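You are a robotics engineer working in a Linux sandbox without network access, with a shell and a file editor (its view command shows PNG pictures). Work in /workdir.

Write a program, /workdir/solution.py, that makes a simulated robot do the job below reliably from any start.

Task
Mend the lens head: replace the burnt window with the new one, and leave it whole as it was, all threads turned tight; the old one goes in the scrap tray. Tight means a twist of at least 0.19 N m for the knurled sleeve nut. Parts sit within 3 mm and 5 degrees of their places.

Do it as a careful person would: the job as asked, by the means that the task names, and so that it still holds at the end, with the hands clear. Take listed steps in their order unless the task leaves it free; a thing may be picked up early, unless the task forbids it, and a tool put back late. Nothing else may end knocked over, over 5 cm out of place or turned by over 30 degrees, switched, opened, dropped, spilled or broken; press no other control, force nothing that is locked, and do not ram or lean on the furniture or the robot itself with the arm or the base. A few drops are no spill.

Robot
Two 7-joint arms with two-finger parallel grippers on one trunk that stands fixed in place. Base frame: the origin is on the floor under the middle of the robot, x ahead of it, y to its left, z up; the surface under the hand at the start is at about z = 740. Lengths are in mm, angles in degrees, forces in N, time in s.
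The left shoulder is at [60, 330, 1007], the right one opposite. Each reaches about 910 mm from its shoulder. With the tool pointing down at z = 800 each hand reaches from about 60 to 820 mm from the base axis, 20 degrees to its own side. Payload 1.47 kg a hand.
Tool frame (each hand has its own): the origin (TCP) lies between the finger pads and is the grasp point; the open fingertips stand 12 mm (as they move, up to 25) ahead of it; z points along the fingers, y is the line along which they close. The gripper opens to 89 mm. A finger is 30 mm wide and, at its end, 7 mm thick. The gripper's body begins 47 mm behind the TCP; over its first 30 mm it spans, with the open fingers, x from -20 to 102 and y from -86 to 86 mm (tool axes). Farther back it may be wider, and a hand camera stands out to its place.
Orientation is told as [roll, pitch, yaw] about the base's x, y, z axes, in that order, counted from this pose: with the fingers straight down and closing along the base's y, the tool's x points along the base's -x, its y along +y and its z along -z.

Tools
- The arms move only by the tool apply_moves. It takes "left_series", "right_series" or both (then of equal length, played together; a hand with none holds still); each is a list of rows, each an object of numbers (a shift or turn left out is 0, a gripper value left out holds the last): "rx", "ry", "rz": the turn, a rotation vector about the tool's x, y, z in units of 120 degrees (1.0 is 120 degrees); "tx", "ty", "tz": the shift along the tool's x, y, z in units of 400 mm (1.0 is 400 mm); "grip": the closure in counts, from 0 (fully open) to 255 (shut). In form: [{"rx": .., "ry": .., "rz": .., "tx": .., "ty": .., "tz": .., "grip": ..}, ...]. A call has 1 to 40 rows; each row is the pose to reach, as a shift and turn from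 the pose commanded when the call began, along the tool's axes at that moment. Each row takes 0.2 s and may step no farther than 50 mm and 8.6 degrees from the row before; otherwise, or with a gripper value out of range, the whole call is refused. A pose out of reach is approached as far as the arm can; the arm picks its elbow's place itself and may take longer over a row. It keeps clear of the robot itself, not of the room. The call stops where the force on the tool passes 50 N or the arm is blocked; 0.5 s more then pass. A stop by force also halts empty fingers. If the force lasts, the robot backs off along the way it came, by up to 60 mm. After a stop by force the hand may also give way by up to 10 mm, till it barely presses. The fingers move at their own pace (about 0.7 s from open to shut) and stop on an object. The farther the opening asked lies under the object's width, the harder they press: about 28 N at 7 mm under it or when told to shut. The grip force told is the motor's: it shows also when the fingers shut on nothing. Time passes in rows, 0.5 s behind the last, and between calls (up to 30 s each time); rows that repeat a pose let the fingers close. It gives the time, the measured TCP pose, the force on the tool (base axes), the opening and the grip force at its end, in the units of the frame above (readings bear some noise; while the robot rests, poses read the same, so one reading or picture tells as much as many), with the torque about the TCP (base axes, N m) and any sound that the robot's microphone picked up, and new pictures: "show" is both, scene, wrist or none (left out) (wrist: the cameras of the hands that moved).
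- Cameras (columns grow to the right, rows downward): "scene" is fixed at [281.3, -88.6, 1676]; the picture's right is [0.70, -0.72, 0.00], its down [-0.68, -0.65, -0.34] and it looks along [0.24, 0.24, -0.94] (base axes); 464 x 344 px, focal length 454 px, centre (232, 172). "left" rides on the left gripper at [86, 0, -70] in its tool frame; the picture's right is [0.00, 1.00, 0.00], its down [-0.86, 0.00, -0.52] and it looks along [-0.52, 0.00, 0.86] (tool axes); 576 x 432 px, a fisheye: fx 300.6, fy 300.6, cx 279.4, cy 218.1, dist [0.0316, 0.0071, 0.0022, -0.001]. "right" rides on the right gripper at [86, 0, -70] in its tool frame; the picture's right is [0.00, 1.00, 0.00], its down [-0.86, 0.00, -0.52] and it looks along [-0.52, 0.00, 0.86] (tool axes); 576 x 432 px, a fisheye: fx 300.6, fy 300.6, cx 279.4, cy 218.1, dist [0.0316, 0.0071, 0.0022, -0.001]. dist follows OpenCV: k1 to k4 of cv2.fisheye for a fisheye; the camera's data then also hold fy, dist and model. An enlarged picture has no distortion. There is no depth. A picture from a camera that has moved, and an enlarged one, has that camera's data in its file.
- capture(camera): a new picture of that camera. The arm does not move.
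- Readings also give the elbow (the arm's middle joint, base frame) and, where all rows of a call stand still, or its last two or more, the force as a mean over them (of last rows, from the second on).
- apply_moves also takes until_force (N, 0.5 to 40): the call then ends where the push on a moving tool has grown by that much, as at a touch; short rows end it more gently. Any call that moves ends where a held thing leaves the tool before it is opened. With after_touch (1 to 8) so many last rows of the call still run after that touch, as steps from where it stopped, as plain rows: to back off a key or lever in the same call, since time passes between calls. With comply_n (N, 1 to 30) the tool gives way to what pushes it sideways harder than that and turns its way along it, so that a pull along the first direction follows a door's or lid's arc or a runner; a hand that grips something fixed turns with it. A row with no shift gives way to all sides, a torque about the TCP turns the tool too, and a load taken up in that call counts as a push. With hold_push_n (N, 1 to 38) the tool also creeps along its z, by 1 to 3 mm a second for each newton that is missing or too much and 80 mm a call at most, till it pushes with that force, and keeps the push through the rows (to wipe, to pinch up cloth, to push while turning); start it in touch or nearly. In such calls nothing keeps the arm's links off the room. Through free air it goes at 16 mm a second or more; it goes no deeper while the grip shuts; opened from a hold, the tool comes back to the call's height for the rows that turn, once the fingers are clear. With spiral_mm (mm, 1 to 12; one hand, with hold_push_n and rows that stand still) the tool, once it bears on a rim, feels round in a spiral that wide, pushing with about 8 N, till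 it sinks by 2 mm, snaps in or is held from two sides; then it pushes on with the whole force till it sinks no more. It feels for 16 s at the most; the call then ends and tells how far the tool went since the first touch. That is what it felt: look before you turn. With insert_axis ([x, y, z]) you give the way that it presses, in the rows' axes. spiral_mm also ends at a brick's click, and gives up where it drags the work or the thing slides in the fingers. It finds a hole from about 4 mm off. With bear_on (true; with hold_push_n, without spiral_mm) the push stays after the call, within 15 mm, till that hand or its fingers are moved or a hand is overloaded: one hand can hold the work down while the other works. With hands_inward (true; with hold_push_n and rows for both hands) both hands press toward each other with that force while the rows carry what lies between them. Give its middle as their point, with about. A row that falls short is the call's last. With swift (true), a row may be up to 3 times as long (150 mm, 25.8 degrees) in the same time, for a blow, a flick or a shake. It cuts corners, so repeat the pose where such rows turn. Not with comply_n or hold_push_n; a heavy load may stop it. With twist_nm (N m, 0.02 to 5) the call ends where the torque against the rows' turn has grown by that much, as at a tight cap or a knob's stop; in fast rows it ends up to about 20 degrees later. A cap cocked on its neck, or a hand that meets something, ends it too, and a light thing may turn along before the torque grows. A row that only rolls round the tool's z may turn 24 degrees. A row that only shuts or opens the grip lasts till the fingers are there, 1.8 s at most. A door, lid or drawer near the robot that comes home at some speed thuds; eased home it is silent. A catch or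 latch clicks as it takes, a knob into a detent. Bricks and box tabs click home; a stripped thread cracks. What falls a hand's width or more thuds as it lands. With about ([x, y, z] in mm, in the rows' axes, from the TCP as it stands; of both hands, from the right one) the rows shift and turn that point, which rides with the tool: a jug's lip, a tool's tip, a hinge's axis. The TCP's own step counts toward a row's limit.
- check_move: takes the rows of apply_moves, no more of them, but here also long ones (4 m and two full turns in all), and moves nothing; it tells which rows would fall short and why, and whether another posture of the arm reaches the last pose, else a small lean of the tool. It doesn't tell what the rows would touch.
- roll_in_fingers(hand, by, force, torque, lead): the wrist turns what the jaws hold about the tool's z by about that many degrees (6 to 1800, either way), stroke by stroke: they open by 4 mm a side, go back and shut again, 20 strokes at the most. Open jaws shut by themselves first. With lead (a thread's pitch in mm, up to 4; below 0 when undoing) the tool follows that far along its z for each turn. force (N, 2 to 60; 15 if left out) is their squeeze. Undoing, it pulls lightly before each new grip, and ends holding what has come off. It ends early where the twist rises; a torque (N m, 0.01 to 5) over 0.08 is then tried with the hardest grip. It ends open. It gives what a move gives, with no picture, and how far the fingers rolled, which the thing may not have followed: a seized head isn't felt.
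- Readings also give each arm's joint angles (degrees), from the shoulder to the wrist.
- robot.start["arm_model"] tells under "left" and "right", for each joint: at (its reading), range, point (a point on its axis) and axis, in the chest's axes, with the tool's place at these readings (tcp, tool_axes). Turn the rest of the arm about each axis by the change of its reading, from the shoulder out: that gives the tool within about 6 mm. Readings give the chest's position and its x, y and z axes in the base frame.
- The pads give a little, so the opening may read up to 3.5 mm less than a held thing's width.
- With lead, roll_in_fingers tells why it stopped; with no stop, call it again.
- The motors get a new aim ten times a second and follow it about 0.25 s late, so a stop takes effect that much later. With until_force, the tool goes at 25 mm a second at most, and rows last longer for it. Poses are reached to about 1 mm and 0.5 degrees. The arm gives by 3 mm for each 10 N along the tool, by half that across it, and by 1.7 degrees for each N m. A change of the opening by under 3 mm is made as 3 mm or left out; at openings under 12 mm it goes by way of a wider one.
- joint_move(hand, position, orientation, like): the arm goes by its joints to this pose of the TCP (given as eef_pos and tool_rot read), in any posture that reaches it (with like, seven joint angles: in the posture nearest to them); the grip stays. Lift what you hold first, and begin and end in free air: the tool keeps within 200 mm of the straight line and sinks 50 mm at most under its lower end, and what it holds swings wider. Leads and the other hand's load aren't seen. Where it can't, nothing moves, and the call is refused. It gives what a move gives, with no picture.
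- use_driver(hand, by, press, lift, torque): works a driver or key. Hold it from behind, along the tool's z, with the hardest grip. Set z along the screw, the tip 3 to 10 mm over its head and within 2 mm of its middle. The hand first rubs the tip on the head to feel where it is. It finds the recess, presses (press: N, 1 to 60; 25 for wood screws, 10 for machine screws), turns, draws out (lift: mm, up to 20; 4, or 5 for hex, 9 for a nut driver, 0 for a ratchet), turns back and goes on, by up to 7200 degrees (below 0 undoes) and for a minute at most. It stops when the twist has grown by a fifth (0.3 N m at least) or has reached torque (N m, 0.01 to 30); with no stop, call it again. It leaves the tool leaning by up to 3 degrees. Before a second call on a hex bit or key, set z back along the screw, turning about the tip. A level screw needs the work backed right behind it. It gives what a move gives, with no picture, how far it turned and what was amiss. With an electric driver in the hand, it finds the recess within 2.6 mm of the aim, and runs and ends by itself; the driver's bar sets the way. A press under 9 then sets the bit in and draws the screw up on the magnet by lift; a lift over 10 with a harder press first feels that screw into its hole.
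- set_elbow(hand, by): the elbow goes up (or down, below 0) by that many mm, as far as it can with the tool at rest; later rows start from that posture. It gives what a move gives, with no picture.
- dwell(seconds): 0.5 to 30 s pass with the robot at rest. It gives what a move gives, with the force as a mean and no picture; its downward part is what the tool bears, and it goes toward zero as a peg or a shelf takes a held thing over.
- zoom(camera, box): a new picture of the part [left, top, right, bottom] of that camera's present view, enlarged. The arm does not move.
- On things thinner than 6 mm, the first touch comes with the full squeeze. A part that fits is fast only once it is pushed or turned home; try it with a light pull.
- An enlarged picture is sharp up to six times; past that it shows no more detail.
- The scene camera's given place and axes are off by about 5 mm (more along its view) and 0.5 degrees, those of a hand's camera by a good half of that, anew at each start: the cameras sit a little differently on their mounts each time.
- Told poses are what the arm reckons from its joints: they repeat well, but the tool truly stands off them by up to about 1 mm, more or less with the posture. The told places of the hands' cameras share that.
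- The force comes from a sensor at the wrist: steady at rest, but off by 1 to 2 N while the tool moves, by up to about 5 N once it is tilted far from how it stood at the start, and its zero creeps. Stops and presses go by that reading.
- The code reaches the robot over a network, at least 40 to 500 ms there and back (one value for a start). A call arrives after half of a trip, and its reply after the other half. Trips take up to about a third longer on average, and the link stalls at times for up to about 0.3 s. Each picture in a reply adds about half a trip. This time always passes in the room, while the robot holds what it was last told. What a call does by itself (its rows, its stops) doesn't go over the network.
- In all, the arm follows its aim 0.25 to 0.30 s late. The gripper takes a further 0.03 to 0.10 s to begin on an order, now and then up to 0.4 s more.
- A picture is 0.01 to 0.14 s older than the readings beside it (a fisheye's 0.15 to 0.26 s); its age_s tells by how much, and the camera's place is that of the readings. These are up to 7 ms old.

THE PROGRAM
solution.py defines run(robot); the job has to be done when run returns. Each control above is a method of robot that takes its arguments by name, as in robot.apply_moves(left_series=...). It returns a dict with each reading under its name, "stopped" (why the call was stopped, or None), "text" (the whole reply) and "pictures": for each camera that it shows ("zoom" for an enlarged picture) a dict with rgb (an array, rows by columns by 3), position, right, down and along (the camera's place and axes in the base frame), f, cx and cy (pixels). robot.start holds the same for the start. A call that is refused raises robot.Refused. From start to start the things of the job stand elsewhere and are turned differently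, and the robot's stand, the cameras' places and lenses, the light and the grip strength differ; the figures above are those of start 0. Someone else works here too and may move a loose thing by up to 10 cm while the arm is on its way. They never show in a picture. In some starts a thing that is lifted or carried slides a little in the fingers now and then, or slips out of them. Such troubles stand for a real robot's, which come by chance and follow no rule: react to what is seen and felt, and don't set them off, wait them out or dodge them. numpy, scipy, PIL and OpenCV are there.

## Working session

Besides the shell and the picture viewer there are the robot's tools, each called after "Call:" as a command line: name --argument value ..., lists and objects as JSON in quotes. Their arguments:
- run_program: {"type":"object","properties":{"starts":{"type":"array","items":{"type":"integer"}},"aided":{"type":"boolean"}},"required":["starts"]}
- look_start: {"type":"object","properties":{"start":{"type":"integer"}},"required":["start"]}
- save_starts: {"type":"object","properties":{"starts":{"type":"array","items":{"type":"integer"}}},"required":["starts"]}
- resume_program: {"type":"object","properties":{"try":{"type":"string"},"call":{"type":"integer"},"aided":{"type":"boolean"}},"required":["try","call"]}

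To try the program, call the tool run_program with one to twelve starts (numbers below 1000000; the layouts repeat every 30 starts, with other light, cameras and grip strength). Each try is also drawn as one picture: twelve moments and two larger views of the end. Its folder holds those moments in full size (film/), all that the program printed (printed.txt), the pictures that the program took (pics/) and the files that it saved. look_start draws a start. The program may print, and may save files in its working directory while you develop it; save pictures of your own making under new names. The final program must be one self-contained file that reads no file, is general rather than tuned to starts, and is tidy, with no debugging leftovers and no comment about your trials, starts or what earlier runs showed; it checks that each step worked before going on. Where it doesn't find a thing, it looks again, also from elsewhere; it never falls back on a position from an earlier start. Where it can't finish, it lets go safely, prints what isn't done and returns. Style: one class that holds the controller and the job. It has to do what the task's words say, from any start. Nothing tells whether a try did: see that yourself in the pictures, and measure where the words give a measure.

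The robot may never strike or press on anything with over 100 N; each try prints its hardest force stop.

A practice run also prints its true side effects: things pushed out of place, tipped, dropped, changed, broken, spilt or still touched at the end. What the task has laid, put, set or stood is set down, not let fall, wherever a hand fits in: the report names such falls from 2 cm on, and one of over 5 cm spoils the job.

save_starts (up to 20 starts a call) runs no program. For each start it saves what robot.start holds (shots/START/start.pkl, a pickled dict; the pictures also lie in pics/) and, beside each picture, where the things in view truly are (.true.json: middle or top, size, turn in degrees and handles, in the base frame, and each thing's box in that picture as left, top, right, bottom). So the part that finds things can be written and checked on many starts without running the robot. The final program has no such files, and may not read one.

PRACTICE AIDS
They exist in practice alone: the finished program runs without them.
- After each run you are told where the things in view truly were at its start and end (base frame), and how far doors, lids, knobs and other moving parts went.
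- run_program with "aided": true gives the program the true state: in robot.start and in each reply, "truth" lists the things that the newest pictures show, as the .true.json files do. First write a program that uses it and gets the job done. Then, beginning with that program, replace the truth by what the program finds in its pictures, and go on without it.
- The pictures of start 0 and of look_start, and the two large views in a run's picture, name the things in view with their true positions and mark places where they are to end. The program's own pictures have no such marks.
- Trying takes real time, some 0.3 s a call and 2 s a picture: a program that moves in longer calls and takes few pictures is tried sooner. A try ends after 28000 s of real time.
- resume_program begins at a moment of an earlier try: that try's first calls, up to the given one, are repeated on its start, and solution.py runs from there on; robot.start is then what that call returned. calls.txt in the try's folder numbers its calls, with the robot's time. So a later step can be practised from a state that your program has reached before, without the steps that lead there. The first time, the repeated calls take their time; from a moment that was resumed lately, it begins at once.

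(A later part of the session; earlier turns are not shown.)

```bash
cd /workdir; sed -n 900,1260p dev/mender.py; cat dev/wrap.py dev/o2.py dev/show.py
```

```text
            for pitch, final_pitch, cost in (0, 0, 60 if tilt > 60 else 0), (-25, 65, 0), (65, -25, 15):
                rotation = attitude(yaw, pitch)
                rise = (attitude(yaw, final_pitch) @ rotation.T @ body.axis - body.axis)[2]
                if pitch and (tilt < 60 or endwise or rise < 0.6):
                    continue
                grasp = Record(rotation=rotation, final_pitch=final_pitch, endwise=endwise,
                               width=model.height if endwise else 2 * model.radius)
                position = self.grip_place(body, grasp)
                strain = max(abs(self.roll_for(hand, position, rotation)[1]) - 150, 0)
                cost += 0.05 * abs(wrap(yaw - self.easy_yaw(hand))) + 0.5 * strain
                cost += 2 * max(12 - self.clearance(self.backdrop, position, rotation, grasp.width + 16, 25), 0)
                for slack in (16, 8):
                    room = self.clearance(obstacles, position, rotation, grasp.width + slack, fingertip(grasp.width))
                    if room > 1.5:
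                        grasps.append(Record(**vars(grasp), opening=grasp.width + slack,
                                             cost=cost + 60 / min(room, 15) + 16 - slack))
        for grasp in sorted(grasps, key=lambda grasp: grasp.cost)[:40]:
            if self.reaches(hand, self.grip_place(body, grasp), grasp.rotation):
                return grasp
        return None

    def line_up(self, hand, body):
        """Brings the open fingers over a body till it is seen there at rest; gives the grasp and the body as it lies."""
        for _ in range(3):
            grasp = self.plan_grasp(hand, body)
            if not grasp:
                raise RuntimeError(f'the {hand} hand finds no way to take the {NAME[body.parts[0]]}')
            planned, cover = body, [self.body(self.chain('nozzle'), self.head)] if body.parts[-1] == self.stack[-1] == 'nut' else []
            for looks in range(4):
                hover = self.grip_place(body, grasp) + UP * (np.ptp(self.hull(body)[:, 2]) + (20 if cover else 10))
                if not looks or np.linalg.norm(hover - self.pose(hand)[0]) > 2.5:
                    self.travel(hand, hover, grasp.rotation)
                self.open_to(hand, grasp.opening)
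                before, body = body, self.watch(hand, body, 12, 5, cover)
                if not body:
                    raise RuntimeError(f'the {NAME[before.parts[0]]} is not where it was')
                if apart(body.foot, planned.foot) > 7 or angle_between(body.axis, planned.axis) > 4:
                    break
                if looks and np.linalg.norm(body.foot - before.foot) < 1:
                    return grasp, body
        raise RuntimeError(f'the {NAME[body.parts[0]]} does not keep still')

    def close_in(self, hand, body, grasp):
        """Lowers the open fingers round a body and shuts them on it."""
        position, rotation = self.grip_place(body, grasp), self.pose(hand)[1]
        if self.move(hand, position, pace=5, until_force=5):
            raise RuntimeError(f'the fingers met something on the way to the {NAME[body.parts[0]]}')
        self.settle(hand, position, rotation)
        self.shut_on(hand, grasp.width)

    def draw_off(self, hand, body):
        """Lifts a gripped body a little; tells whether it came, and if not, goes back."""
        position = self.pose(hand)[0]
        self.note_load(hand, body)
        if self.move(hand, position + UP * 8, pace=3, until_force=8):
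            self.load = None
            self.move(hand, position, pace=3)
            return False
        self.loose.pop(body.parts, None)
        if body.parts == self.askew:
            self.askew = None
        self.stack = tuple(part for part in self.stack if part not in body.parts)
        return True

    def pick(self, hand, body):
        if hand not in self.calibrated:
            self.calibrate(hand)
        grasp, body = self.line_up(hand, body)
        self.close_in(hand, body, grasp)
        if not self.draw_off(hand, body):
            raise RuntimeError(f'the {NAME[body.parts[0]]} is stuck')
        return grasp

    def squared(self, rotation):
        """The rotation near this one that holds a nearly upright load quite upright."""
        axis = rotation @ self.load.axis
        tilt = angle_between(axis, UP)
        return turn(unit(np.cross(axis, UP)), tilt) @ rotation if 0.8 < tilt < 35 and rotation[2, 2] < -0.95 else rotation

    def resting(self, hand, place, rotation):
        """Where the TCP is when the load, in this rotation, rests on a place."""
        hanging = self.held(hand, rotation)
        return place - np.r_[self.centre(hanging)[:2], self.hull(hanging)[:, 2].min()]

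    def free_place(self, hand, pitch):
        """A bare place on the board near the head, and a rotation in which the hand has room there."""
        obstacles = np.vstack([self.obstacles(), self.backdrop])
        standing = obstacles[obstacles[:, 2] > self.board_height + 12][::2]
        places = self.cells(self.board_height)[::3, ::3][self.inland[::3, ::3] > 38]
        room = np.array([apart(standing, place).min() for place in places])
        cost = apart(places, self.head) + 0.3 * (places - self.head)[:, 0] + 3 * np.maximum(65 - room, 0)
        cost += 0.5 * np.maximum(apart(places, SHOULDER['right']) - 480, 0) + 1000 * (room < 42)
        for _ in range(12):
            place = places[cost.argmin()]
            if cost.min() > 1000:
                break
            cost[apart(places, place) < 35] = np.inf
            for step in (0, 30, 60, 90, -30, 120, 150, 180, 210, 240) if pitch <= 0 else (120, 90, 150, 60, 180, 30, 210, 240, 0):
                rotation = attitude(self.easy_yaw(hand) + step * SIDE[hand], pitch)
                position = self.resting(hand, place, rotation)
                gap = self.gap(hand)
                if self.clearance(obstacles, position, rotation, gap + 16, fingertip(gap)) > 14 and self.reaches(hand, position, rotation):
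                    return place, rotation
        raise RuntimeError('there is no free place on the board')

    def set_down(self, hand, place, rotation, doubt=5):
        """Lowers the load on a place till it touches, lets go and rises."""
        rotation = self.squared(rotation)
        position = self.resting(hand, place, rotation)
        self.travel(hand, position + UP * (doubt + 28), rotation)
        if self.move(hand, position + UP * doubt, pace=5, until_force=5):
            self.move(hand, position + UP * (doubt + 45))
            raise RuntimeError('something is in the way where the part was to go')
        if not self.move(hand, position - UP * (doubt + 3), pace=2, until_force=3.5):
            raise RuntimeError('the part touched nothing where it was to go')
        body = self.held(hand)
        self.let_go(hand)
        self.loose[body.parts] = body

    def let_go(self, hand):
        """Opens the fingers and draws them up clear of what they held."""
        rise = np.ptp(self.hull(self.held(hand))[:, 2]) + 14 if self.load else 60
        self.open_to(hand, min(self.gap(hand) + 15, 88))
        self.load = None
        self.move(hand, self.pose(hand)[0] + UP * rise, pace=15)

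    def park(self, hand, pitch=0):
        """Sets the load down on a free place and sees how it came to rest."""
        parts = self.load.parts
        place, rotation = self.free_place(hand, pitch)
        self.travel(hand, self.resting(hand, place, rotation) + UP * 34, rotation)
        self.check_load(hand)
        self.set_down(hand, place, rotation)
        body = self.watch(hand, self.loose[parts], lean=5)
        if not body and len(parts) == 1:
            place = self.centre(self.loose.pop(parts))
            body = self.identify(self.look(hand, place, 62), parts[0], place, self.board_height, self.known_bodies())
        if not body:
            raise RuntimeError(f'the {NAME[parts[0]]} did not stay where it was put')
        self.loose[parts] = body

    def taker(self, body):
        """The hand that can take a body."""
        hands = self.hands_for(body.foot)
        for hand in hands[:-1]:
            if self.plan_grasp(hand, body):
                return hand
        if not hands:
            raise RuntimeError(f'the {NAME[body.parts[0]]} is out of reach')
        return hands[-1]

    def put_by(self, body):
        """Moves a body to a free place on the board, tipping it toward upright on the way."""
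        hand = self.taker(body)
        self.park(hand, self.pick(hand, body).final_pitch)

    # ------------------------------------------------------------------ the job

    def unscrew(self):
        """Turns the nut off its thread and puts it by."""
        hand = 'right'
        grasp, nut = self.line_up(hand, self.top)
        needed = (self.seated(('nut',)).foot[2] + THREAD_LENGTH - nut.foot[2]) * 360 / THREAD_PITCH - 100
        self.tight, turned = False, 0
        self.roll(hand, STROKE / 2 - self.wound(hand))
        self.close_in(hand, nut, grasp)
        while True:
            self.roll(hand, -STROKE, -STROKE / 360 * THREAD_PITCH)
            turned += STROKE
            risen = self.body(('nut',), nut.foot + UP * turned / 360 * THREAD_PITCH)
            if turned > needed and self.draw_off(hand, risen):
                break
            if turned > needed + 4 * STROKE:
                raise RuntimeError('the sleeve nut does not come off')
            self.regrip(hand, STROKE / 2, grasp)
        self.park(hand)

    def regrip(self, hand, wound, grasp):
        self.open_to(hand, grasp.width + 11)
        self.roll(hand, wound - self.wound(hand))
        self.shut_on(hand, grasp.width)

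    def screw_tight(self):
        """Turns the nut down its thread till the twist shows that it is tight."""
        hand = 'right'
        grasp, nut = self.line_up(hand, self.top)
        remaining = (nut.foot[2] - self.seated(('nut',)).foot[2]) * 360 / THREAD_PITCH
        self.roll(hand, -STROKE / 2 - self.wound(hand))
        zero = self.twist(hand)
        self.close_in(hand, nut, grasp)
        for stroke in range(9):
            if stroke:
                self.regrip(hand, -STROKE / 2, grasp)
            advance = STROKE / 360 * THREAD_PITCH + (0 if stroke else 0.8)
            remaining -= STROKE
            if self.roll(hand, STROKE, advance, 23.5 if remaining > 180 else 8, twist_nm=0.15):
                break
        for _ in range(40):
            if self.twist(hand) - zero > TIGHT:
                self.tight = True
                break
            if self.wound(hand) > STROKE / 2 + 10:
                self.regrip(hand, STROKE / 4, grasp)
            self.roll(hand, 2)
        self.let_go(hand)
        self.inspect(hand)
        standing = self.top.foot[2] - self.seated(('nut',)).foot[2]
        if not self.tight or self.stack[-1] != 'nut' or standing > 1.5:
            self.tight = False
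            if standing > 1.5:
                self.unscrew()
            raise RuntimeError('the sleeve nut did not run down tight')

    def twist(self, hand):
        """The torque that resists a tightening turn."""
        return -float(np.dot(self.readings[hand + '_ft_torque'], self.pose(hand)[1][:, 2]))

    def scrap(self):
        """Carries the burnt window to the tray and sets it down there."""
        if self.tray is None:
            raise RuntimeError('the scrap tray is not to be seen')
        body = self.place_of('burnt') or self.seated(('burnt',))
        hand = min(SIDE, key=lambda hand: apart(self.tray.floor, SHOULDER[hand]))
        if body.parts in self.loose and (body.axis[2] < 0.98 or hand not in self.hands_for(body.foot)):
            return self.put_by(body)
        self.pick(hand, body)
        for _ in range(4):
            expected = self.tray.floor
            self.travel(hand, self.resting(hand, expected + UP * 75, self.home(hand)), self.home(hand))
            if not self.map_tray(self.look(hand), [self.held(hand)]):
                raise RuntimeError('the scrap tray is not where it was')
            if apart(self.tray.floor, expected) < 4:
                break
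        self.check_load(hand)
        self.set_down(hand, self.tray.floor, self.home(hand))
        self.move(hand, self.pose(hand)[0] + UP * 50)
        body = self.watch(hand, self.loose[('burnt',)], lean=5)
        if not (body and self.map_tray(self.look(hand)) and self.in_tray(body)):
            raise RuntimeError('the burnt window is not seen in the tray')
        self.loose[body.parts], self.scrapped = body, True

    def fit_on(self, part):
        """Fetches a part and lowers it onto its seat on the head."""
        body = self.place_of(part)
        if not body:
            raise RuntimeError(f'the {NAME[part]} is not to be found')
        if body.axis[2] < 0.98:
            return self.put_by(body)
        hand = self.taker(body)
        if part == 'new':
            self.window = part
        self.pick(hand, body)
        for _ in range(3):
            if self.lower_onto_head(hand):
                break
        else:
            raise RuntimeError(f'the {NAME[part]} does not go onto its seat')
        self.let_go(hand)
        self.stack = self.chain(body.parts[-1])
        self.inspect(hand)
        if self.stack[-1] != body.parts[-1]:
            raise RuntimeError(f'the {NAME[part]} does not sit in its place')

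    def lower_onto_head(self, hand):
        """Lines the load up over the head by sight and lowers it by touch; tells whether it reached its seat."""
        stack, rotation = self.body(self.stack, self.head), self.home(hand)
        above = self.hull(stack)[:, 2].max() + 12
        for looks in range(4):
            rotation = self.squared(rotation)
            self.travel(hand, np.r_[self.head[:2], above] - rotation @ self.load.foot, rotation)
            self.check_load(hand)
            stack = self.watch(hand, stack, 12, 0.3, [self.held(hand)])
            if not stack:
                raise RuntimeError('the lens head is not where it was')
            self.head[:2] = stack.foot[:2]
            if apart(self.held(hand).foot, stack.foot) < 2 and angle_between(self.held(hand).axis, UP) < 1.5:
                break
        seat = self.seated(self.load.parts).foot + UP * (THREAD_LENGTH if self.load.parts == ('nut',) else 0)
        position = seat - self.pose(hand)[1] @ self.load.foot
        hover = position + UP * (above - 8 - seat[2])
        self.settle(hand, hover, rotation)
        self.move(hand, position - UP * 4, pace=2.5, until_force=4)
        if self.pose(hand)[0][2] - position[2] < 2.5:
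            return True
        self.move(hand, hover, pace=5)
        return False

    def next_step(self):
        """Does the one thing that the state of the work calls for; tells whether any was left."""
        top, burnt = self.stack[-1], self.place_of('burnt')
        self.scrapped = self.scrapped or bool(burnt and self.in_tray(burnt))
        if self.askew:
            self.put_by(self.loose[self.askew])
            self.inspect('right')
        elif 'burnt' in self.stack and top == 'nut':
            self.unscrew()
        elif 'burnt' in self.stack and top != 'burnt':
            self.put_by(self.seated(self.stack[3:]))
        elif top == 'burnt' or burnt and not self.scrapped:
            self.scrap()
        elif top != 'nut':
            self.fit_on({'neck': 'new', 'new': 'ring', 'ring': 'nozzle', 'nozzle': 'nut'}[top])
        elif not self.tight:
            self.screw_tight()
        else:
            return False
        return True

    def empty_hand(self):
        """Sets down whatever the working hand still holds, and opens it."""
        hand = self.hand
        if hand is None:
            return
        if self.load and self.gap(hand) > 8:
            self.set_down(hand, *self.free_place(hand, 0), doubt=22)
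        else:
            self.load = None
            if self.readings[hand + '_finger_force'] > 5:
                self.open_to(hand, min(self.gap(hand) + 15, 88))
            position = self.pose(hand)[0]
            self.move(hand, np.r_[position[:2], max(position[2], self.board_height + 200)], pace=20)
            self.open_to(hand, 70)

    def run(self):
        sure = False
        for _ in range(60):
            try:
                if not sure:
                    self.empty_hand()
                    if not self.calibrated:
                        self.retire('left')
                    self.take_stock()
                    sure = True
                if not self.next_step():
                    break
            except (RuntimeError, self.robot.Refused) as trouble:
                print('Taking stock again:', trouble)
                sure, self.troubles = False, self.troubles + 1
                if self.troubles > 15:
                    break
        self.finish()

    def finish(self):
        """Clears the hands and tells what, if anything, is not done."""
        for step in self.empty_hand, lambda: self.retire(self.hand or 'right'):
            try:
                step()
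            except (RuntimeError, self.robot.Refused) as trouble:
                print('While clearing the hands:', trouble)
        undone = [text for text, done in (('the burnt window is not in the scrap tray', self.scrapped),
                                          ('the new window is not in the head', 'new' in self.stack),
                                          ('the head is not whole', self.stack[-1] == 'nut'),
                                          ('the sleeve nut is not tightened on the new window', self.tight)) if not done]
        print('Not done: ' + '; '.join(undone) if undone else 'The lens head is mended.')


def run(robot):
    Mender(robot).run()


# ======================= dev harness (not part of the final program) =======================
import pickle as _pk, time as _tm, traceback as _tb, builtins as _bi
from PIL import Image as _Im
np.set_printoptions(precision=1, suppress=True, linewidth=220)
_TN = {'burnt': 'burnt window', 'new': 'new window', 'ring': 'air ring', 'nozzle': 'copper nozzle', 'nut': 'knurled sleeve nut', 'body': 'lens head'}
_L = open('log.txt', 'w'); _S = Record(truth={}, prev={}, n=0, depth=0, m=None, calls=0)
def _log(*a): _bi.print('  ' * _S.depth + ' '.join(str(x) for x in a), file=_L); _L.flush()
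def print(*a): _log('PRINT', *a); _bi.print(' '.join(str(x) for x in a)[:110])
def _fmt(v):
    if isinstance(v, Record) and hasattr(v, 'parts'):
        s = '<%s %s tilt %.1f hd %.0f m %.2f' % ('+'.join(v.parts), v.foot, angle_between(v.axis, UP), heading(v.axis), v.match)
        t = _S.truth.get(_TN.get(v.parts[0]))
        if t and v.match and 'foot_top_z' in t:
            c = _S.m.centre(_S.m.body(v.parts[:1], v.foot, v.axis)); e = c - t['centre']
            e[2] = v.foot[2] - t['foot_top_z'][0] if (t.get('tilt') or 0) < 3 else e[2]
            s += ' err %s truetilt %s' % (e, t.get('tilt'))
        return s + '>'
    if isinstance(v, Record) and hasattr(v, 'picture'): return 'view%d' % getattr(v, 'n', -1)
    if isinstance(v, Record) and hasattr(v, 'final_pitch'): return 'grasp(yaw %.0f pitch %.0f->%.0f end %s open %.0f cost %.0f)' % (wrap(yaw_of(v.rotation)), np.degrees(np.arctan2(v.rotation[2, 0], -v.rotation[2, 2])), v.final_pitch, v.endwise, v.opening, v.cost)
    if isinstance(v, np.ndarray) and v.shape == (3, 3): return 'R(yaw %.0f pitch %.1f)' % (wrap(yaw_of(v)), np.degrees(np.arctan2(v[2, 0], -v[2, 2])))
    if isinstance(v, (list, tuple)): return '(' + ', '.join(_fmt(x) for x in v[:5]) + (' ..' if len(v) > 5 else '') + ')'
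    if isinstance(v, float): return '%.1f' % v
    return str(v)
def _note_truth(r):
    ch = []
    for t in r.get('truth') or []:
        if 'centre' not in t or any(a in t['name'] for a in ('shirt',)): continue
        n = t['name']; _S.truth[n] = t; v = (np.array(t['centre']), t.get('tilt') or 0)
        if n in _S.prev and (abs(v[0] - _S.prev[n][0]).max() > 1.5 or abs(v[1] - _S.prev[n][1]) > 1.5):
            ch.append('%s %s t%s' % (n.split()[-1] if 'window' not in n else n.split()[0], v[0].astype(int), v[1])); _S.prev[n] = v
        _S.prev.setdefault(n, v)
    return '; '.join(ch)
class Dev(Mender):
    def call(self, control, **a):
        _S.calls += 1
        try: r = super().call(control, **a)
        except self.robot.Refused as e: _log('REFUSED', control, e); raise
        ch = _note_truth(r)
        if control == 'apply_moves':
            h = 'left' if 'left_series' in a else 'right'; s = self.readings; rows = a[h + '_series']
            ex = [l[:90] for l in r['text'].split('\n') if not l.startswith(('time_s', 'left_', 'right_', 'chest')) and 'joints allow' not in l]
            _log('#%d %.1f' % (_S.calls, s['time_s']), h[0], len(rows), 'g%s' % rows[0]['grip'] if 'grip' in rows[0] else '', s[h + '_eef_pos'], s[h + '_tool_rot'], 'F', s[h + '_ft_force'], 'Tz', s[h + '_ft_torque'][2], 'gap', s[h + '_finger_gap'], 'J7', s[h + '_joint angles'][6], 'el', int(s[h + '_elbow'][2]), ex or '', ch)
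        elif ch: _log('truth:', ch)
        return r
    def reaches(self, *a):
        _S.calls += 1; return super().reaches(*a)
    def view(self, picture, hand, *a):
        v = super().view(picture, hand, *a); _S.n += 1; v.n = _S.n
        if SAVE: _pk.dump((picture, {k: x for k, x in self.readings.items() if k.startswith(('left', 'right', 'time'))}, dict(_S.truth), hand, self.mount[hand].copy(), self.head, self.board_height, *a), open('v%03d.pkl' % _S.n, 'wb'))
        return v
    def recognise(self, view, guesses, reach, depth, lean=0.0, cover=(), least=GOOD_MATCH):
        body = self.best_fit(view, guesses, reach, depth, lean, cover); col = self.right_colours(view, body, cover)
        _log('recognise', _fmt(view), _fmt(body), 'colour', col, 'least %.2f' % least)
        return body if body.match > least and col else None
def _trace(name, brief=False):
    f = getattr(Dev, name)
    def g(self, *a, **k):
        if not brief: _log('>', name, _fmt(a))
        _S.depth += 1; t0 = _tm.process_time()
        try: r = f(self, *a, **k)
        finally: _S.depth -= 1
        if r is not None or brief: _log('<', name, _fmt(a) if brief else '', '=', _fmt(r), 'cpu %.1f' % (_tm.process_time() - t0))
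        if name == 'calibrate': _log('mount', self.mount, 'head', self.head, 'true', _S.truth.get('lens head', {}).get('centre'))
        if name in ('inspect', 'take_stock'): _log('stack', self.stack, 'askew', self.askew, 'head', self.head, 'loose', _fmt(list(self.loose.values())), 'plate', self.plate)
        if name == 'map_tray': _log('tray', self.tray, _S.truth.get('scrap tray', {}).get('centre'))
        if name == 'check_load': _log('load', self.load.foot, np.degrees(self.load.axis[:2]))
        return r
    setattr(Dev, name, g)
for _n in 'find_head calibrate feel_height inspect survey spot take_stock check_load line_up close_in draw_off pick set_down let_go park put_by unscrew screw_tight scrap fit_on lower_onto_head empty_hand retire finish identify'.split(): _trace(_n)
for _n in 'uppermost sweep plan_grasp free_place likely_places map_tray reaches'.split(): _trace(_n, True)
SAVE = True
def hooks(m): pass
#SCENARIO
def run(robot):
    _note_truth(robot.start); m = _S.m = Dev(robot); hooks(m)
    try: m.run()
    except Exception: _log(_tb.format_exc()); _bi.print('CRASH', _tb.format_exc()[-400:])
    _log('END', m.readings['time_s'], 'cpu', _tm.process_time(), {k: (v['centre'], v.get('tilt'), v.get('yaw')) for k, v in _S.truth.items()})
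"""offline helpers for dev/mender.py on saved views"""
import sys; sys.path.insert(0,'/workdir/dev')
import pickle, glob, time, numpy as np, cv2
from mender import *
np.set_printoptions(precision=1, suppress=True, linewidth=200)
TN={'burnt':'burnt window','new':'new window','ring':'air ring','nozzle':'copper nozzle','nut':'knurled sleeve nut','body':'lens head'}
_start=pickle.load(open('/workdir/shots/1/start.pkl','rb'))
def fresh():
    return Mender(Record(start=_start))
def load(m,run,n):
    f=glob.glob('/workdir/runs/%s/v%03d.pkl'%(run,n))[0] if n is not None else run
    p,st,tr,hand,mount,head,bh,*a=pickle.load(open(f,'rb'))
    m.readings.update(st); m.mount[hand]=mount; m.head=head; m.board_height=bh
    return m.view(p,hand,*a),tr
def old(m,f):
    p,st,tr=pickle.load(open(f,'rb')); h='left' if '_left' in f else 'right'
    m.readings.update(st)
    return m.view(p,h),tr
def tfoot(tr,part):
    if part=='neck': return tfoot(tr,'body')+[0,0,57.5]
    t=tr[TN[part]]; return np.array(t['centre'][:2]+[t['foot_top_z'][0]],float)
def draw(m,v,bodies=(),cover=()):
    im=(255*(v.picture['rgb']/255.)**0.7).astype(np.uint8)
    for b in bodies:
        P,T=m.contour(v,b,cover)
        for u,w in m.project(v,P): cv2.circle(im,(int(u*16),int(w*16)),14,(0,255,0),-1,cv2.LINE_AA,4)
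    return im
def mont(ims,cols,out,scale=1):
    h=max(i.shape[0] for i in ims); w=max(i.shape[1] for i in ims)
    ims=[np.pad(i,((0,h-i.shape[0]),(0,w-i.shape[1]),(0,0))) for i in ims]; ims+=[ims[0]*0]*(-len(ims)%cols)
    im=np.vstack([np.hstack(ims[i:i+cols]) for i in range(0,len(ims),cols)])[...,::-1]
    cv2.imwrite(out,cv2.resize(im,None,fx=scale,fy=scale,interpolation=cv2.INTER_AREA))
from o2 import *
m=fresh(); ims=[]
for a in sys.argv[3:]:
    run,ns=a.split(':')
    for n in ns.split(','):
        v,tr=load(m,run,int(n)); im=draw(m,v); cv2.putText(im,run+':'+n,(5,15),0,0.5,(255,0,255),1); ims.append(im)
mont(ims,int(sys.argv[1]),'/workdir/pics/show.png',float(sys.argv[2]))
```

```bash
cd /workdir/runs; grep -v '^ *#' 014_start0/log.txt | grep -v reaches | cut -c1-260 | sed -n '25,130p'
```

```text
      > identify (view8, new, [582.  -96.  751.5], 751.5, (<body+neck+burnt+ring+nozzle+nut [515.8  31.1 751.5] tilt 0.0 hd 0 m 0.00>))
        recognise view8 <new [ 570.8 -102.   751.1] tilt 0.5 hd -22 m 0.92 err [-3.1  1.  -0.9] truetilt 0> colour True least 0.58
      < identify  = <new [ 570.8 -102.   751.1] tilt 0.5 hd -22 m 0.92 err [-3.1  1.  -0.9] truetilt 0> cpu 0.8
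stack ('body', 'neck', 'burnt', 'ring', 'nozzle', 'nut') askew None head [515.8  31.1 751.5] loose (<new [ 570.8 -102.   751.1] tilt 0.5 hd -22 m 0.92 err [-3.1  1.  -0.9] truetilt 0>) plate 90
DROP new board 70 30
> pick (right, <new [ 570.8 -102.   751.1] tilt 0.5 hd -22 m 0.92 err [-3.1  1.  -0.9] truetilt 0>)
  > line_up (right, <new [ 570.8 -102.   751.1] tilt 0.5 hd -22 m 0.92 err [-3.1  1.  -0.9] truetilt 0>)
    < plan_grasp (right, <new [ 570.8 -102.   751.1] tilt 0.5 hd -22 m 0.92 err [-3.1  1.  -0.9] truetilt 0>) = grasp(yaw 50 pitch 0->0 end False open 57 cost 8) cpu 0.1
    recognise view9 <new [ 573.  -102.4  752.3] tilt 0.2 hd -27 m 0.83 err [-1.   0.6  0.3] truetilt 0> colour True least 0.42
    recognise view10 <new [ 573.1 -102.4  752.2] tilt 0.1 hd -32 m 0.81 err [-0.9  0.6  0.2] truetilt 0> colour True least 0.42
  < line_up  = (grasp(yaw 50 pitch 0->0 end False open 57 cost 8), <new [ 573.1 -102.4  752.2] tilt 0.1 hd -32 m 0.81 err [-0.9  0.6  0.2] truetilt 0>) cpu 0.4
  > close_in (right, <new [ 573.1 -102.4  752.2] tilt 0.1 hd -32 m 0.81 err [-0.9  0.6  0.2] truetilt 0>, grasp(yaw 50 pitch 0->0 end False open 57 cost 8))
  > draw_off (right, <new [ 573.1 -102.4  752.2] tilt 0.1 hd -32 m 0.81 err [ 0.1 -0.4  0.2] truetilt 1>)
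  < draw_off  = True cpu 0.0
< pick  = grasp(yaw 50 pitch 0->0 end False open 57 cost 8) cpu 0.4
< free_place (right, 0) = ([399.   12.  751.5], R(yaw -30 pitch 0.0)) cpu 0.1
PRINT Taking stock again: dropped on purpose
> empty_hand ()
> take_stock ()
  > inspect (right)
    recognise view11 <body [516.2  30.8 751.3] tilt 0.0 hd 52 m 0.89 err [-0.8  0.8 -0.7] truetilt 0> colour True least 0.58
      recognise view11 <nut [515.2  32.1 815.5] tilt 1.2 hd -48 m 0.88 err [-1.4  1.7  0.5] truetilt 0> colour True least 0.58
    < uppermost (view11) = <nut [515.2  32.1 815.5] tilt 1.2 hd -48 m 0.88 err [-1.4  1.7  0.5] truetilt 0> cpu 0.5
  stack ('body', 'neck', 'burnt', 'ring', 'nozzle', 'nut') askew None head [516.1  30.9 751.5] loose () plate 90
  > survey ((new))
    < map_tray (view12) = True cpu 0.2
    tray namespace(floor=array([526.5, 274.5, 755.5]), yaw=np.float64(90.0)) [527.0, 275.0, 766.0]
    > spot (right, view12, new, None)
      < likely_places (view12, new) = ([408.  -33.  751.5], [483.   87.  751.5], [477.  -24.  751.5], [396.    0.  751.5], [561.  -27.  751.5] ..) cpu 0.3
      > identify (view13, new, [408.  -33.  751.5], 751.5, (<body+neck+burnt+ring+nozzle+nut [516.1  30.9 751.5] tilt 0.0 hd 0 m 0.00>))
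        recognise view13 <new [406.7 -20.7 773. ] tilt 169.7 hd -129 m 0.99 err [-3.4  1.   2.6] truetilt 180> colour True least 0.58
      < identify  = <new [406.7 -20.7 773. ] tilt 169.7 hd -129 m 0.99 err [-3.4  1.   2.6] truetilt 180> cpu 0.8
stack ('body', 'neck', 'burnt', 'ring', 'nozzle', 'nut') askew None head [516.1  30.9 751.5] loose (<new [406.7 -20.7 773. ] tilt 169.7 hd -129 m 0.99 err [-3.4  1.   2.6] truetilt 180>) plate 90
> put_by (<new [406.7 -20.7 773. ] tilt 169.7 hd -129 m 0.99 err [-3.4  1.   2.6] truetilt 180>)
  < plan_grasp (right, <new [406.7 -20.7 773. ] tilt 169.7 hd -129 m 0.99 err [-3.4  1.   2.6] truetilt 180>) = grasp(yaw 51 pitch -25->65 end False open 57 cost 15) cpu 0.0
  > pick (right, <new [406.7 -20.7 773. ] tilt 169.7 hd -129 m 0.99 err [-3.4  1.   2.6] truetilt 180>)
    > line_up (right, <new [406.7 -20.7 773. ] tilt 169.7 hd -129 m 0.99 err [-3.4  1.   2.6] truetilt 180>)
      < plan_grasp (right, <new [406.7 -20.7 773. ] tilt 169.7 hd -129 m 0.99 err [-3.4  1.   2.6] truetilt 180>) = grasp(yaw 51 pitch -25->65 end False open 57 cost 15) cpu 0.0
      recognise view14 <new [415.8 -15.7 759.7] tilt 172.1 hd -132 m 0.55 err [  6.    6.3 -10.7] truetilt 180> colour True least 0.42
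      recognise view15 <new [408.6 -23.4 771.1] tilt 179.6 hd 117 m 0.86 err [-0.5 -0.4  0.6] truetilt 180> colour True least 0.58
      < plan_grasp (right, <new [408.6 -23.4 771.1] tilt 179.6 hd 117 m 0.86 err [-0.5 -0.4  0.6] truetilt 180>) = grasp(yaw -50 pitch -25->65 end False open 57 cost 5) cpu 0.2
      recognise view16 <new [408.2 -22.9 770.8] tilt 179.7 hd 97 m 0.86 err [-0.8  0.1  0.3] truetilt 180> colour True least 0.42
      recognise view17 <new [408.1 -23.1 770.8] tilt 179.8 hd 98 m 0.85 err [-0.9 -0.   0.3] truetilt 180> colour True least 0.42
    < line_up  = (grasp(yaw -50 pitch -25->65 end False open 57 cost 5), <new [408.1 -23.1 770.8] tilt 179.8 hd 98 m 0.85 err [-0.9 -0.   0.3] truetilt 180>) cpu 1.0
    > close_in (right, <new [408.1 -23.1 770.8] tilt 179.8 hd 98 m 0.85 err [-0.9 -0.   0.3] truetilt 180>, grasp(yaw -50 pitch -25->65 end False open 57 cost 5))
    > draw_off (right, <new [408.1 -23.1 770.8] tilt 179.8 hd 98 m 0.85 err [-0.9 -0.  -0.7] truetilt 180>)
    < draw_off  = True cpu 0.0
  < pick  = grasp(yaw -50 pitch -25->65 end False open 57 cost 5) cpu 1.0
  > park (right, 65)
    < free_place (right, 65) = ([399.   12.  751.5], R(yaw -180 pitch 65.0)) cpu 0.1
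    > check_load (right)
      recognise view18 <new [389.4  12.6 804.9] tilt 89.5 hd -0 m 0.69 err [-0.1 -0.5 -0.1] truetilt 90> colour True least 0.42
    load [-2.8 -0.4 13.7] [24.5  0.2]
    > set_down (right, [399.   12.  751.5], R(yaw -180 pitch 65.0))
      > let_go (right)
    recognise view19 <new [389.8  15.5 772.7] tilt 89.9 hd -0 m 0.80 err [-0.7 -0.6 -0.3] truetilt 90> colour True least 0.42
> put_by (<new [389.8  15.5 772.7] tilt 89.9 hd -0 m 0.80 err [-0.7 -0.6 -0.3] truetilt 90>)
  < plan_grasp (right, <new [389.8  15.5 772.7] tilt 89.9 hd -0 m 0.80 err [-0.7 -0.6 -0.3] truetilt 90>) = grasp(yaw -0 pitch 0->0 end False open 57 cost 67) cpu 0.0
  > pick (right, <new [389.8  15.5 772.7] tilt 89.9 hd -0 m 0.80 err [-0.7 -0.6 -0.3] truetilt 90>)
    > line_up (right, <new [389.8  15.5 772.7] tilt 89.9 hd -0 m 0.80 err [-0.7 -0.6 -0.3] truetilt 90>)
      < plan_grasp (right, <new [389.8  15.5 772.7] tilt 89.9 hd -0 m 0.80 err [-0.7 -0.6 -0.3] truetilt 90>) = grasp(yaw -0 pitch 0->0 end False open 57 cost 67) cpu 0.0
      recognise view20 <new [389.1  16.2 772.5] tilt 90.2 hd -1 m 0.79 err [-1.4  0.1 -0.5] truetilt 90> colour False least 0.42
      recognise view21 <new [390.9  16.2 770.5] tilt 88.9 hd -1 m 0.69 err [ 0.4  0.1 -2.3] truetilt 90> colour False least 0.58
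PRINT Taking stock again: the new window is not where it was
> empty_hand ()
> take_stock ()
  > inspect (right)
    recognise view22 <body [515.7  31.2 751.9] tilt 0.0 hd -6 m 0.91 err [-1.3  1.2 -0.1] truetilt 0> colour True least 0.58
      recognise view22 <nut [515.7  31.4 814.8] tilt 0.3 hd -64 m 0.89 err [-1.3  1.3 -0.2] truetilt 0> colour True least 0.58
    < uppermost (view22) = <nut [515.7  31.4 814.8] tilt 0.3 hd -64 m 0.89 err [-1.3  1.3 -0.2] truetilt 0> cpu 0.5
  stack ('body', 'neck', 'burnt', 'ring', 'nozzle', 'nut') askew None head [515.8  31.1 751.5] loose (<new [389.8  15.5 772.7] tilt 89.9 hd -0 m 0.80 err [-0.7 -0.6 -0.3] truetilt 90>) plate 90
  > survey ((new))
    < map_tray (view23) = True cpu 0.2
    tray namespace(floor=array([525. , 274.5, 755.5]), yaw=np.float64(90.0)) [527.0, 275.0, 766.0]
    > spot (right, view23, new, <new [389.8  15.5 772.7] tilt 89.9 hd -0 m 0.80 err [-0.7 -0.6 -0.3] truetilt 90>)
      < likely_places (view23, new) = ([393.   15.  751.5], [483.   87.  751.5], [477.  -24.  751.5], [561.  -27.  751.5], [561.   87.  751.5] ..) cpu 0.3
      > identify (view24, new, [399.3  15.4 772.7], 751.5, (<body+neck+burnt+ring+nozzle+nut [515.8  31.1 751.5] tilt 0.0 hd 0 m 0.00>))
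        recognise view24 <new [388.   18.  773.4] tilt 90.2 hd -1 m 0.66 err [-2.5  1.9  0.3] truetilt 90> colour True least 0.58
      < identify  = <new [388.   18.  773.4] tilt 90.2 hd -1 m 0.66 err [-2.5  1.9  0.3] truetilt 90> cpu 0.8
stack ('body', 'neck', 'burnt', 'ring', 'nozzle', 'nut') askew None head [515.8  31.1 751.5] loose (<new [388.   18.  773.4] tilt 90.2 hd -1 m 0.66 err [-2.5  1.9  0.3] truetilt 90>) plate 90
> put_by (<new [388.   18.  773.4] tilt 90.2 hd -1 m 0.66 err [-2.5  1.9  0.3] truetilt 90>)
  < plan_grasp (right, <new [388.   18.  773.4] tilt 90.2 hd -1 m 0.66 err [-2.5  1.9  0.3] truetilt 90>) = grasp(yaw -1 pitch 0->0 end False open 57 cost 66) cpu 0.0
  > pick (right, <new [388.   18.  773.4] tilt 90.2 hd -1 m 0.66 err [-2.5  1.9  0.3] truetilt 90>)
    > line_up (right, <new [388.   18.  773.4] tilt 90.2 hd -1 m 0.66 err [-2.5  1.9  0.3] truetilt 90>)
      < plan_grasp (right, <new [388.   18.  773.4] tilt 90.2 hd -1 m 0.66 err [-2.5  1.9  0.3] truetilt 90>) = grasp(yaw -1 pitch 0->0 end False open 57 cost 66) cpu 0.0
      recognise view25 <new [389.3  16.1 772.4] tilt 90.2 hd -1 m 0.79 err [-1.2 -0.  -0.6] truetilt 90> colour False least 0.42
      recognise view26 <new [389.4  16.  772.3] tilt 90.7 hd -1 m 0.76 err [-1.1 -0.1 -0.8] truetilt 90> colour False least 0.58
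PRINT Taking stock again: the new window is not where it was
> empty_hand ()
> take_stock ()
  > inspect (right)
    recognise view27 <body [515.4  31.1 751.3] tilt 0.0 hd 1 m 0.93 err [-1.6  1.1 -0.7] truetilt 0> colour True least 0.58
      recognise view27 <nut [515.5  31.4 814.3] tilt 0.2 hd -76 m 0.86 err [-1.4  1.3 -0.7] truetilt 0> colour True least 0.58
    < uppermost (view27) = <nut [515.5  31.4 814.3] tilt 0.2 hd -76 m 0.86 err [-1.4  1.3 -0.7] truetilt 0> cpu 0.5
  stack ('body', 'neck', 'burnt', 'ring', 'nozzle', 'nut') askew None head [515.4  31.2 751.5] loose (<new [388.   18.  773.4] tilt 90.2 hd -1 m 0.66 err [-2.5  1.9  0.3] truetilt 90>) plate 90
  > survey ((new))
    < map_tray (view28) = True cpu 0.2
    tray namespace(floor=array([526.5, 274.5, 755.5]), yaw=np.float64(90.0)) [527.0, 275.0, 766.0]
    > spot (right, view28, new, <new [388.   18.  773.4] tilt 90.2 hd -1 m 0.66 err [-2.5  1.9  0.3] truetilt 90>)
      < likely_places (view28, new) = ([393.   15.  751.5], [486.   84.  751.5], [477.  -24.  751.5], [561.  -27.  751.5], [561.   87.  751.5] ..) cpu 0.3
      > identify (view29, new, [397.5  17.9 773.3], 751.5, (<body+neck+burnt+ring+nozzle+nut [515.4  31.2 751.5] tilt 0.0 hd 0 m 0.00>))
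        recognise view29 <new [388.1  17.9 773.9] tilt 90.2 hd -1 m 0.66 err [-2.4  1.8  0.9] truetilt 90> colour True least 0.58
      < identify  = <new [388.1  17.9 773.9] tilt 90.2 hd -1 m 0.66 err [-2.4  1.8  0.9] truetilt 90> cpu 0.8
stack ('body', 'neck', 'burnt', 'ring', 'nozzle', 'nut') askew None head [515.4  31.2 751.5] loose (<new [388.1  17.9 773.9] tilt 90.2 hd -1 m 0.66 err [-2.4  1.8  0.9] truetilt 90>) plate 90
> put_by (<new [388.1  17.9 773.9] tilt 90.2 hd -1 m 0.66 err [-2.4  1.8  0.9] truetilt 90>)
  < plan_grasp (right, <new [388.1  17.9 773.9] tilt 90.2 hd -1 m 0.66 err [-2.4  1.8  0.9] truetilt 90>) = grasp(yaw -1 pitch 0->0 end False open 57 cost 68) cpu 0.0
```

```bash
cd /workdir/runs; for s in 0 1 2 3 4 5 6 7 8 9; do echo == $s; grep -n -E 'PRINT|DROP|END|REFUSED' 014_start$s/log.txt | cut -c1-170 | head -24; done
```

```text
== 0
43:DROP new board 70 30
70:PRINT Taking stock again: dropped on purpose
155:PRINT Taking stock again: the new window is not where it was
189:PRINT Taking stock again: the new window is not where it was
224:PRINT Taking stock again: the new window is not where it was
257:PRINT Taking stock again: the new window is not where it was
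300:PRINT Taking stock again: the sleeve nut is stuck
334:PRINT Taking stock again: the new window is not where it was
369:PRINT Taking stock again: the new window is not where it was
402:PRINT Taking stock again: the new window is not where it was
437:PRINT Taking stock again: the new window is not where it was
471:PRINT Taking stock again: the new window is not where it was
515:PRINT Taking stock again: the new window is not where it was
548:PRINT Taking stock again: the new window is not where it was
583:PRINT Taking stock again: the new window is not where it was
617:PRINT Taking stock again: the new window is not where it was
652:PRINT Taking stock again: the new window is not where it was
660:  PRINT Not done: the burnt window is not in the scrap tray; the new window is not in the head; the sleeve nut is not tightened on the new window
661:END 401.4 cpu 49.384301086 {'new window': ([400.0, 16.0, 773.0], 90, -90.0), 'copper nozzle': ([517.0, 30.0, 868.0], 0, -90.0), 'knurled sleeve nut': ([517.0, 30.0, 8
== 1
96:DROP nut board 55 30
120:PRINT Taking stock again: dropped on purpose
159:PRINT Taking stock again: the sleeve nut is not where it was
268:DROP nut board 20 100
312:PRINT Taking stock again: the right hand finds no way to take the sleeve nut
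348:  PRINT Not done: the burnt window is not in the scrap tray; the new window is not in the head; the head is not whole; the sleeve nut is not tightened on the new wind
349:END 220.2 cpu 21.259495651 {'new window': ([482.0, -236.0, 761.0], 0, 150.0), 'copper nozzle': ([467.0, 30.0, 868.0], 0, -90.0), 'knurled sleeve nut': ([353.0, 33.0, 
== 2
133:DROP nozzle board 25 80
159:PRINT Taking stock again: dropped on purpose
197:DROP nozzle board 60 30
224:PRINT Taking stock again: dropped on purpose
233:PRINT Taking stock again: the right hand does not reach its pose
353:PRINT Taking stock again: the left hand finds no way to take the copper nozzle
401:PRINT Taking stock again: the left hand finds no way to take the copper nozzle
448:PRINT Taking stock again: the left hand finds no way to take the copper nozzle
493:PRINT Taking stock again: the left hand finds no way to take the copper nozzle
539:PRINT Taking stock again: the left hand finds no way to take the copper nozzle
583:PRINT Taking stock again: the left hand finds no way to take the copper nozzle
629:PRINT Taking stock again: the left hand finds no way to take the copper nozzle
674:PRINT Taking stock again: the left hand finds no way to take the copper nozzle
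720:PRINT Taking stock again: the left hand finds no way to take the copper nozzle
764:PRINT Taking stock again: the left hand finds no way to take the copper nozzle
810:PRINT Taking stock again: the left hand finds no way to take the copper nozzle
855:PRINT Taking stock again: the left hand finds no way to take the copper nozzle
901:PRINT Taking stock again: the left hand finds no way to take the copper nozzle
908:  PRINT Not done: the burnt window is not in the scrap tray; the new window is not in the head; the head is not whole; the sleeve nut is not tightened on the new wind
909:END 459.2 cpu 111.718743231 {'new window': ([523.0, -318.0, 761.0], 0, 60.0), 'copper nozzle': ([301.0, -196.0, 755.0], 117, -145.0), 'knurled sleeve nut': ([356.0, -
== 3
97:DROP nut head 12 12
120:PRINT Taking stock again: dropped on purpose
141:PRINT Taking stock again: what sits on the head is not to be made out
161:PRINT Taking stock again: what sits on the head is not to be made out
181:PRINT Taking stock again: what sits on the head is not to be made out
201:PRINT Taking stock again: what sits on the head is not to be made out
248:PRINT Taking stock again: the right hand finds no way to take the sleeve nut
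398:PRINT Taking stock again: the burnt window is not where it was
419:PRINT Taking stock again: what sits on the head is not to be made out
440:PRINT Taking stock again: what sits on the head is not to be made out
460:PRINT Taking stock again: what sits on the head is not to be made out
480:PRINT Taking stock again: what sits on the head is not to be made out
500:PRINT Taking stock again: what sits on the head is not to be made out
520:PRINT Taking stock again: what sits on the head is not to be made out
540:PRINT Taking stock again: what sits on the head is not to be made out
560:PRINT Taking stock again: what sits on the head is not to be made out
715:PRINT Taking stock again: the lens head is not to be seen
721:  PRINT Not done: the burnt window is not in the scrap tray; the new window is not in the head; the head is not whole; the sleeve nut is not tightened on the new wind
722:END 375.1 cpu 150.106296737 {'new window': ([382.0, -245.0, 761.0], 0, 125.0), 'copper nozzle': ([417.0, 31.0, 868.0], 0, -90.0), 'knurled sleeve nut': ([428.0, 34.0,
== 4
44:DROP new board 85 15
69:PRINT Taking stock again: dropped on purpose
110:PRINT Taking stock again: the new window is not where it was
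198:PRINT Taking stock again: the new window is not where it was
233:PRINT Taking stock again: the new window is not where it was
267:PRINT Taking stock again: the new window is not where it was
302:PRINT Taking stock again: the new window is not where it was
336:PRINT Taking stock again: the new window is not where it was
371:PRINT Taking stock again: the new window is not where it was
404:PRINT Taking stock again: the new window is not where it was
439:PRINT Taking stock again: the new window is not where it was
473:PRINT Taking stock again: the new window is not where it was
508:PRINT Taking stock again: the new window is not where it was
541:PRINT Taking stock again: the new window is not where it was
576:PRINT Taking stock again: the new window is not where it was
610:PRINT Taking stock again: the new window is not where it was
645:PRINT Taking stock again: the new window is not where it was
653:  PRINT Not done: the burnt window is not in the scrap tray; the new window is not in the head; the sleeve nut is not tightened on the new window
654:END 360.7 cpu 49.331606977 {'new window': ([353.0, 31.0, 773.0], 90, -75.0), 'copper nozzle': ([467.0, 30.0, 868.0], 0, -90.0), 'knurled sleeve nut': ([467.0, 30.0, 8
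== 5
87:PRINT Taking stock again: the right hand was stopped: stopped in row 7 (right hand): the held thing left the tool; the commanded pose is now the measured one
154:DROP nozzle head 8 20
174:PRINT Taking stock again: dropped on purpose
437:PRINT Taking stock again: the right hand was stopped: stopped in row 3 (right hand): the held thing left the tool; the commanded pose is now the measured one
558:PRINT Taking stock again: the air ring is out of reach
677:PRINT Taking stock again: the air ring is out of reach
826:PRINT Taking stock again: the air ring is not where it was
864:DROP nozzle board 70 60
868:PRINT Taking stock again: the right hand finds no way to take the air ring
910:  PRINT Not done: the burnt window is not in the scrap tray; the new window is not in the head; the head is not whole; the sleeve nut is not tightened on the new wind
911:END 646.5 cpu 115.838352207 {'new window': ([373.0, -126.0, 761.0], 0, -142.0), 'copper nozzle': ([301.0, -69.0, 770.0], 0, -165.0), 'knurled sleeve nut': ([302.0, 30
== 6
108:DROP nut board 60 20
135:PRINT Taking stock again: dropped on purpose
202:DROP nut head 20 20
229:PRINT Taking stock again: dropped on purpose
371:PRINT Taking stock again: missing ['nut']
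515:PRINT Taking stock again: missing ['nut']
657:PRINT Taking stock again: missing ['nut']
800:PRINT Taking stock again: missing ['nut']
943:PRINT Taking stock again: missing ['nut']
1086:PRINT Taking stock again: missing ['nut']
1228:PRINT Taking stock again: missing ['nut']
1371:PRINT Taking stock again: missing ['nut']
1521:PRINT Taking stock again: missing ['nut']
1664:PRINT Taking stock again: missing ['nut']
1806:PRINT Taking stock again: missing ['nut']
1949:PRINT Taking stock again: missing ['nut']
2091:PRINT Taking stock again: missing ['nut']
2234:PRINT Taking stock again: missing ['nut']
2240:  PRINT Not done: the burnt window is not in the scrap tray; the new window is not in the head; the head is not whole; the sleeve nut is not tightened on the new win
2241:END 1915.0 cpu 695.181799181 {'new window': ([641.0, -246.0, 761.0], 0, 45.0), 'copper nozzle': ([567.0, -21.0, 868.0], 0, -92.0), 'knurled sleeve nut': ([292.0, 98.
== 7
133:DROP burnt head 9 15
154:PRINT Taking stock again: dropped on purpose
264:DROP burnt board 80 40
291:PRINT Taking stock again: dropped on purpose
423:PRINT Taking stock again: the right hand was stopped: stopped in row 5 (right hand): the held thing left the tool; the commanded pose is now the measured one
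532:PRINT Taking stock again: the right hand finds no way to take the burnt window
643:  PRINT Not done: the burnt window is not in the scrap tray; the new window is not in the head; the head is not whole; the sleeve nut is not tightened on the new wind
644:END 546.0 cpu 99.290804437 {'new window': ([530.0, -222.0, 761.0], 0, -99.0), 'copper nozzle': ([408.0, -22.0, 782.0], 0, -121.0), 'knurled sleeve nut': ([399.0, -122
== 8
137:DROP nozzle board 5 110
160:PRINT Taking stock again: dropped on purpose
197:DROP ring board 80 40
223:PRINT Taking stock again: dropped on purpose
337:PRINT Taking stock again: missing ['ring']
381:  PRINT Not done: the burnt window is not in the scrap tray; the new window is not in the head; the head is not whole; the sleeve nut is not tightened on the new wind
382:END 305.1 cpu 29.757126415 {'new window': ([468.0, -295.0, 761.0], 0, 48.0), 'copper nozzle': ([401.0, -173.0, 770.0], 0, 0.0), 'knurled sleeve nut': ([399.0, -68.0, 
== 9
43:DROP new head 20 20
65:PRINT Taking stock again: dropped on purpose
87:DROP new board 75 120
113:PRINT Taking stock again: dropped on purpose
122:PRINT Taking stock again: the right hand does not reach its pose
181:PRINT Taking stock again: the new window is not in the fingers as it was
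289:PRINT Taking stock again: the left hand finds no way to take the new window
336:PRINT Taking stock again: the new window is not where it was
420:PRINT Taking stock again: the left hand finds no way to take the new window
512:PRINT Taking stock again: the right hand finds no way to take the new window
602:PRINT Taking stock again: the right hand finds no way to take the new window
685:PRINT Taking stock again: the new window is not where it was
724:PRINT Taking stock again: the right hand finds no way to take the new window
816:PRINT Taking stock again: the right hand finds no way to take the new window
879:PRINT Taking stock again: the new window is not in the fingers as it was
999:PRINT Taking stock again: the new window is not in the fingers as it was
1103:PRINT Taking stock again: the right hand finds no way to take the new window
1196:PRINT Taking stock again: the right hand finds no way to take the new window
1205:  PRINT Not done: the burnt window is not in the scrap tray; the new window is not in the head; the sleeve nut is not tightened on the new window
1206:END 857.7 cpu 219.651700108 {'new window': ([447.0, -49.0, 761.0], 180, -138.0), 'copper nozzle': ([567.0, -20.0, 868.0], 0, -90.0), 'knurled sleeve nut': ([567.0, -
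```

```bash
cd /workdir/dev; python show.py 4 1 014_start0:13,14,15,16,18,19,20,24
```

```text
(no output)
```

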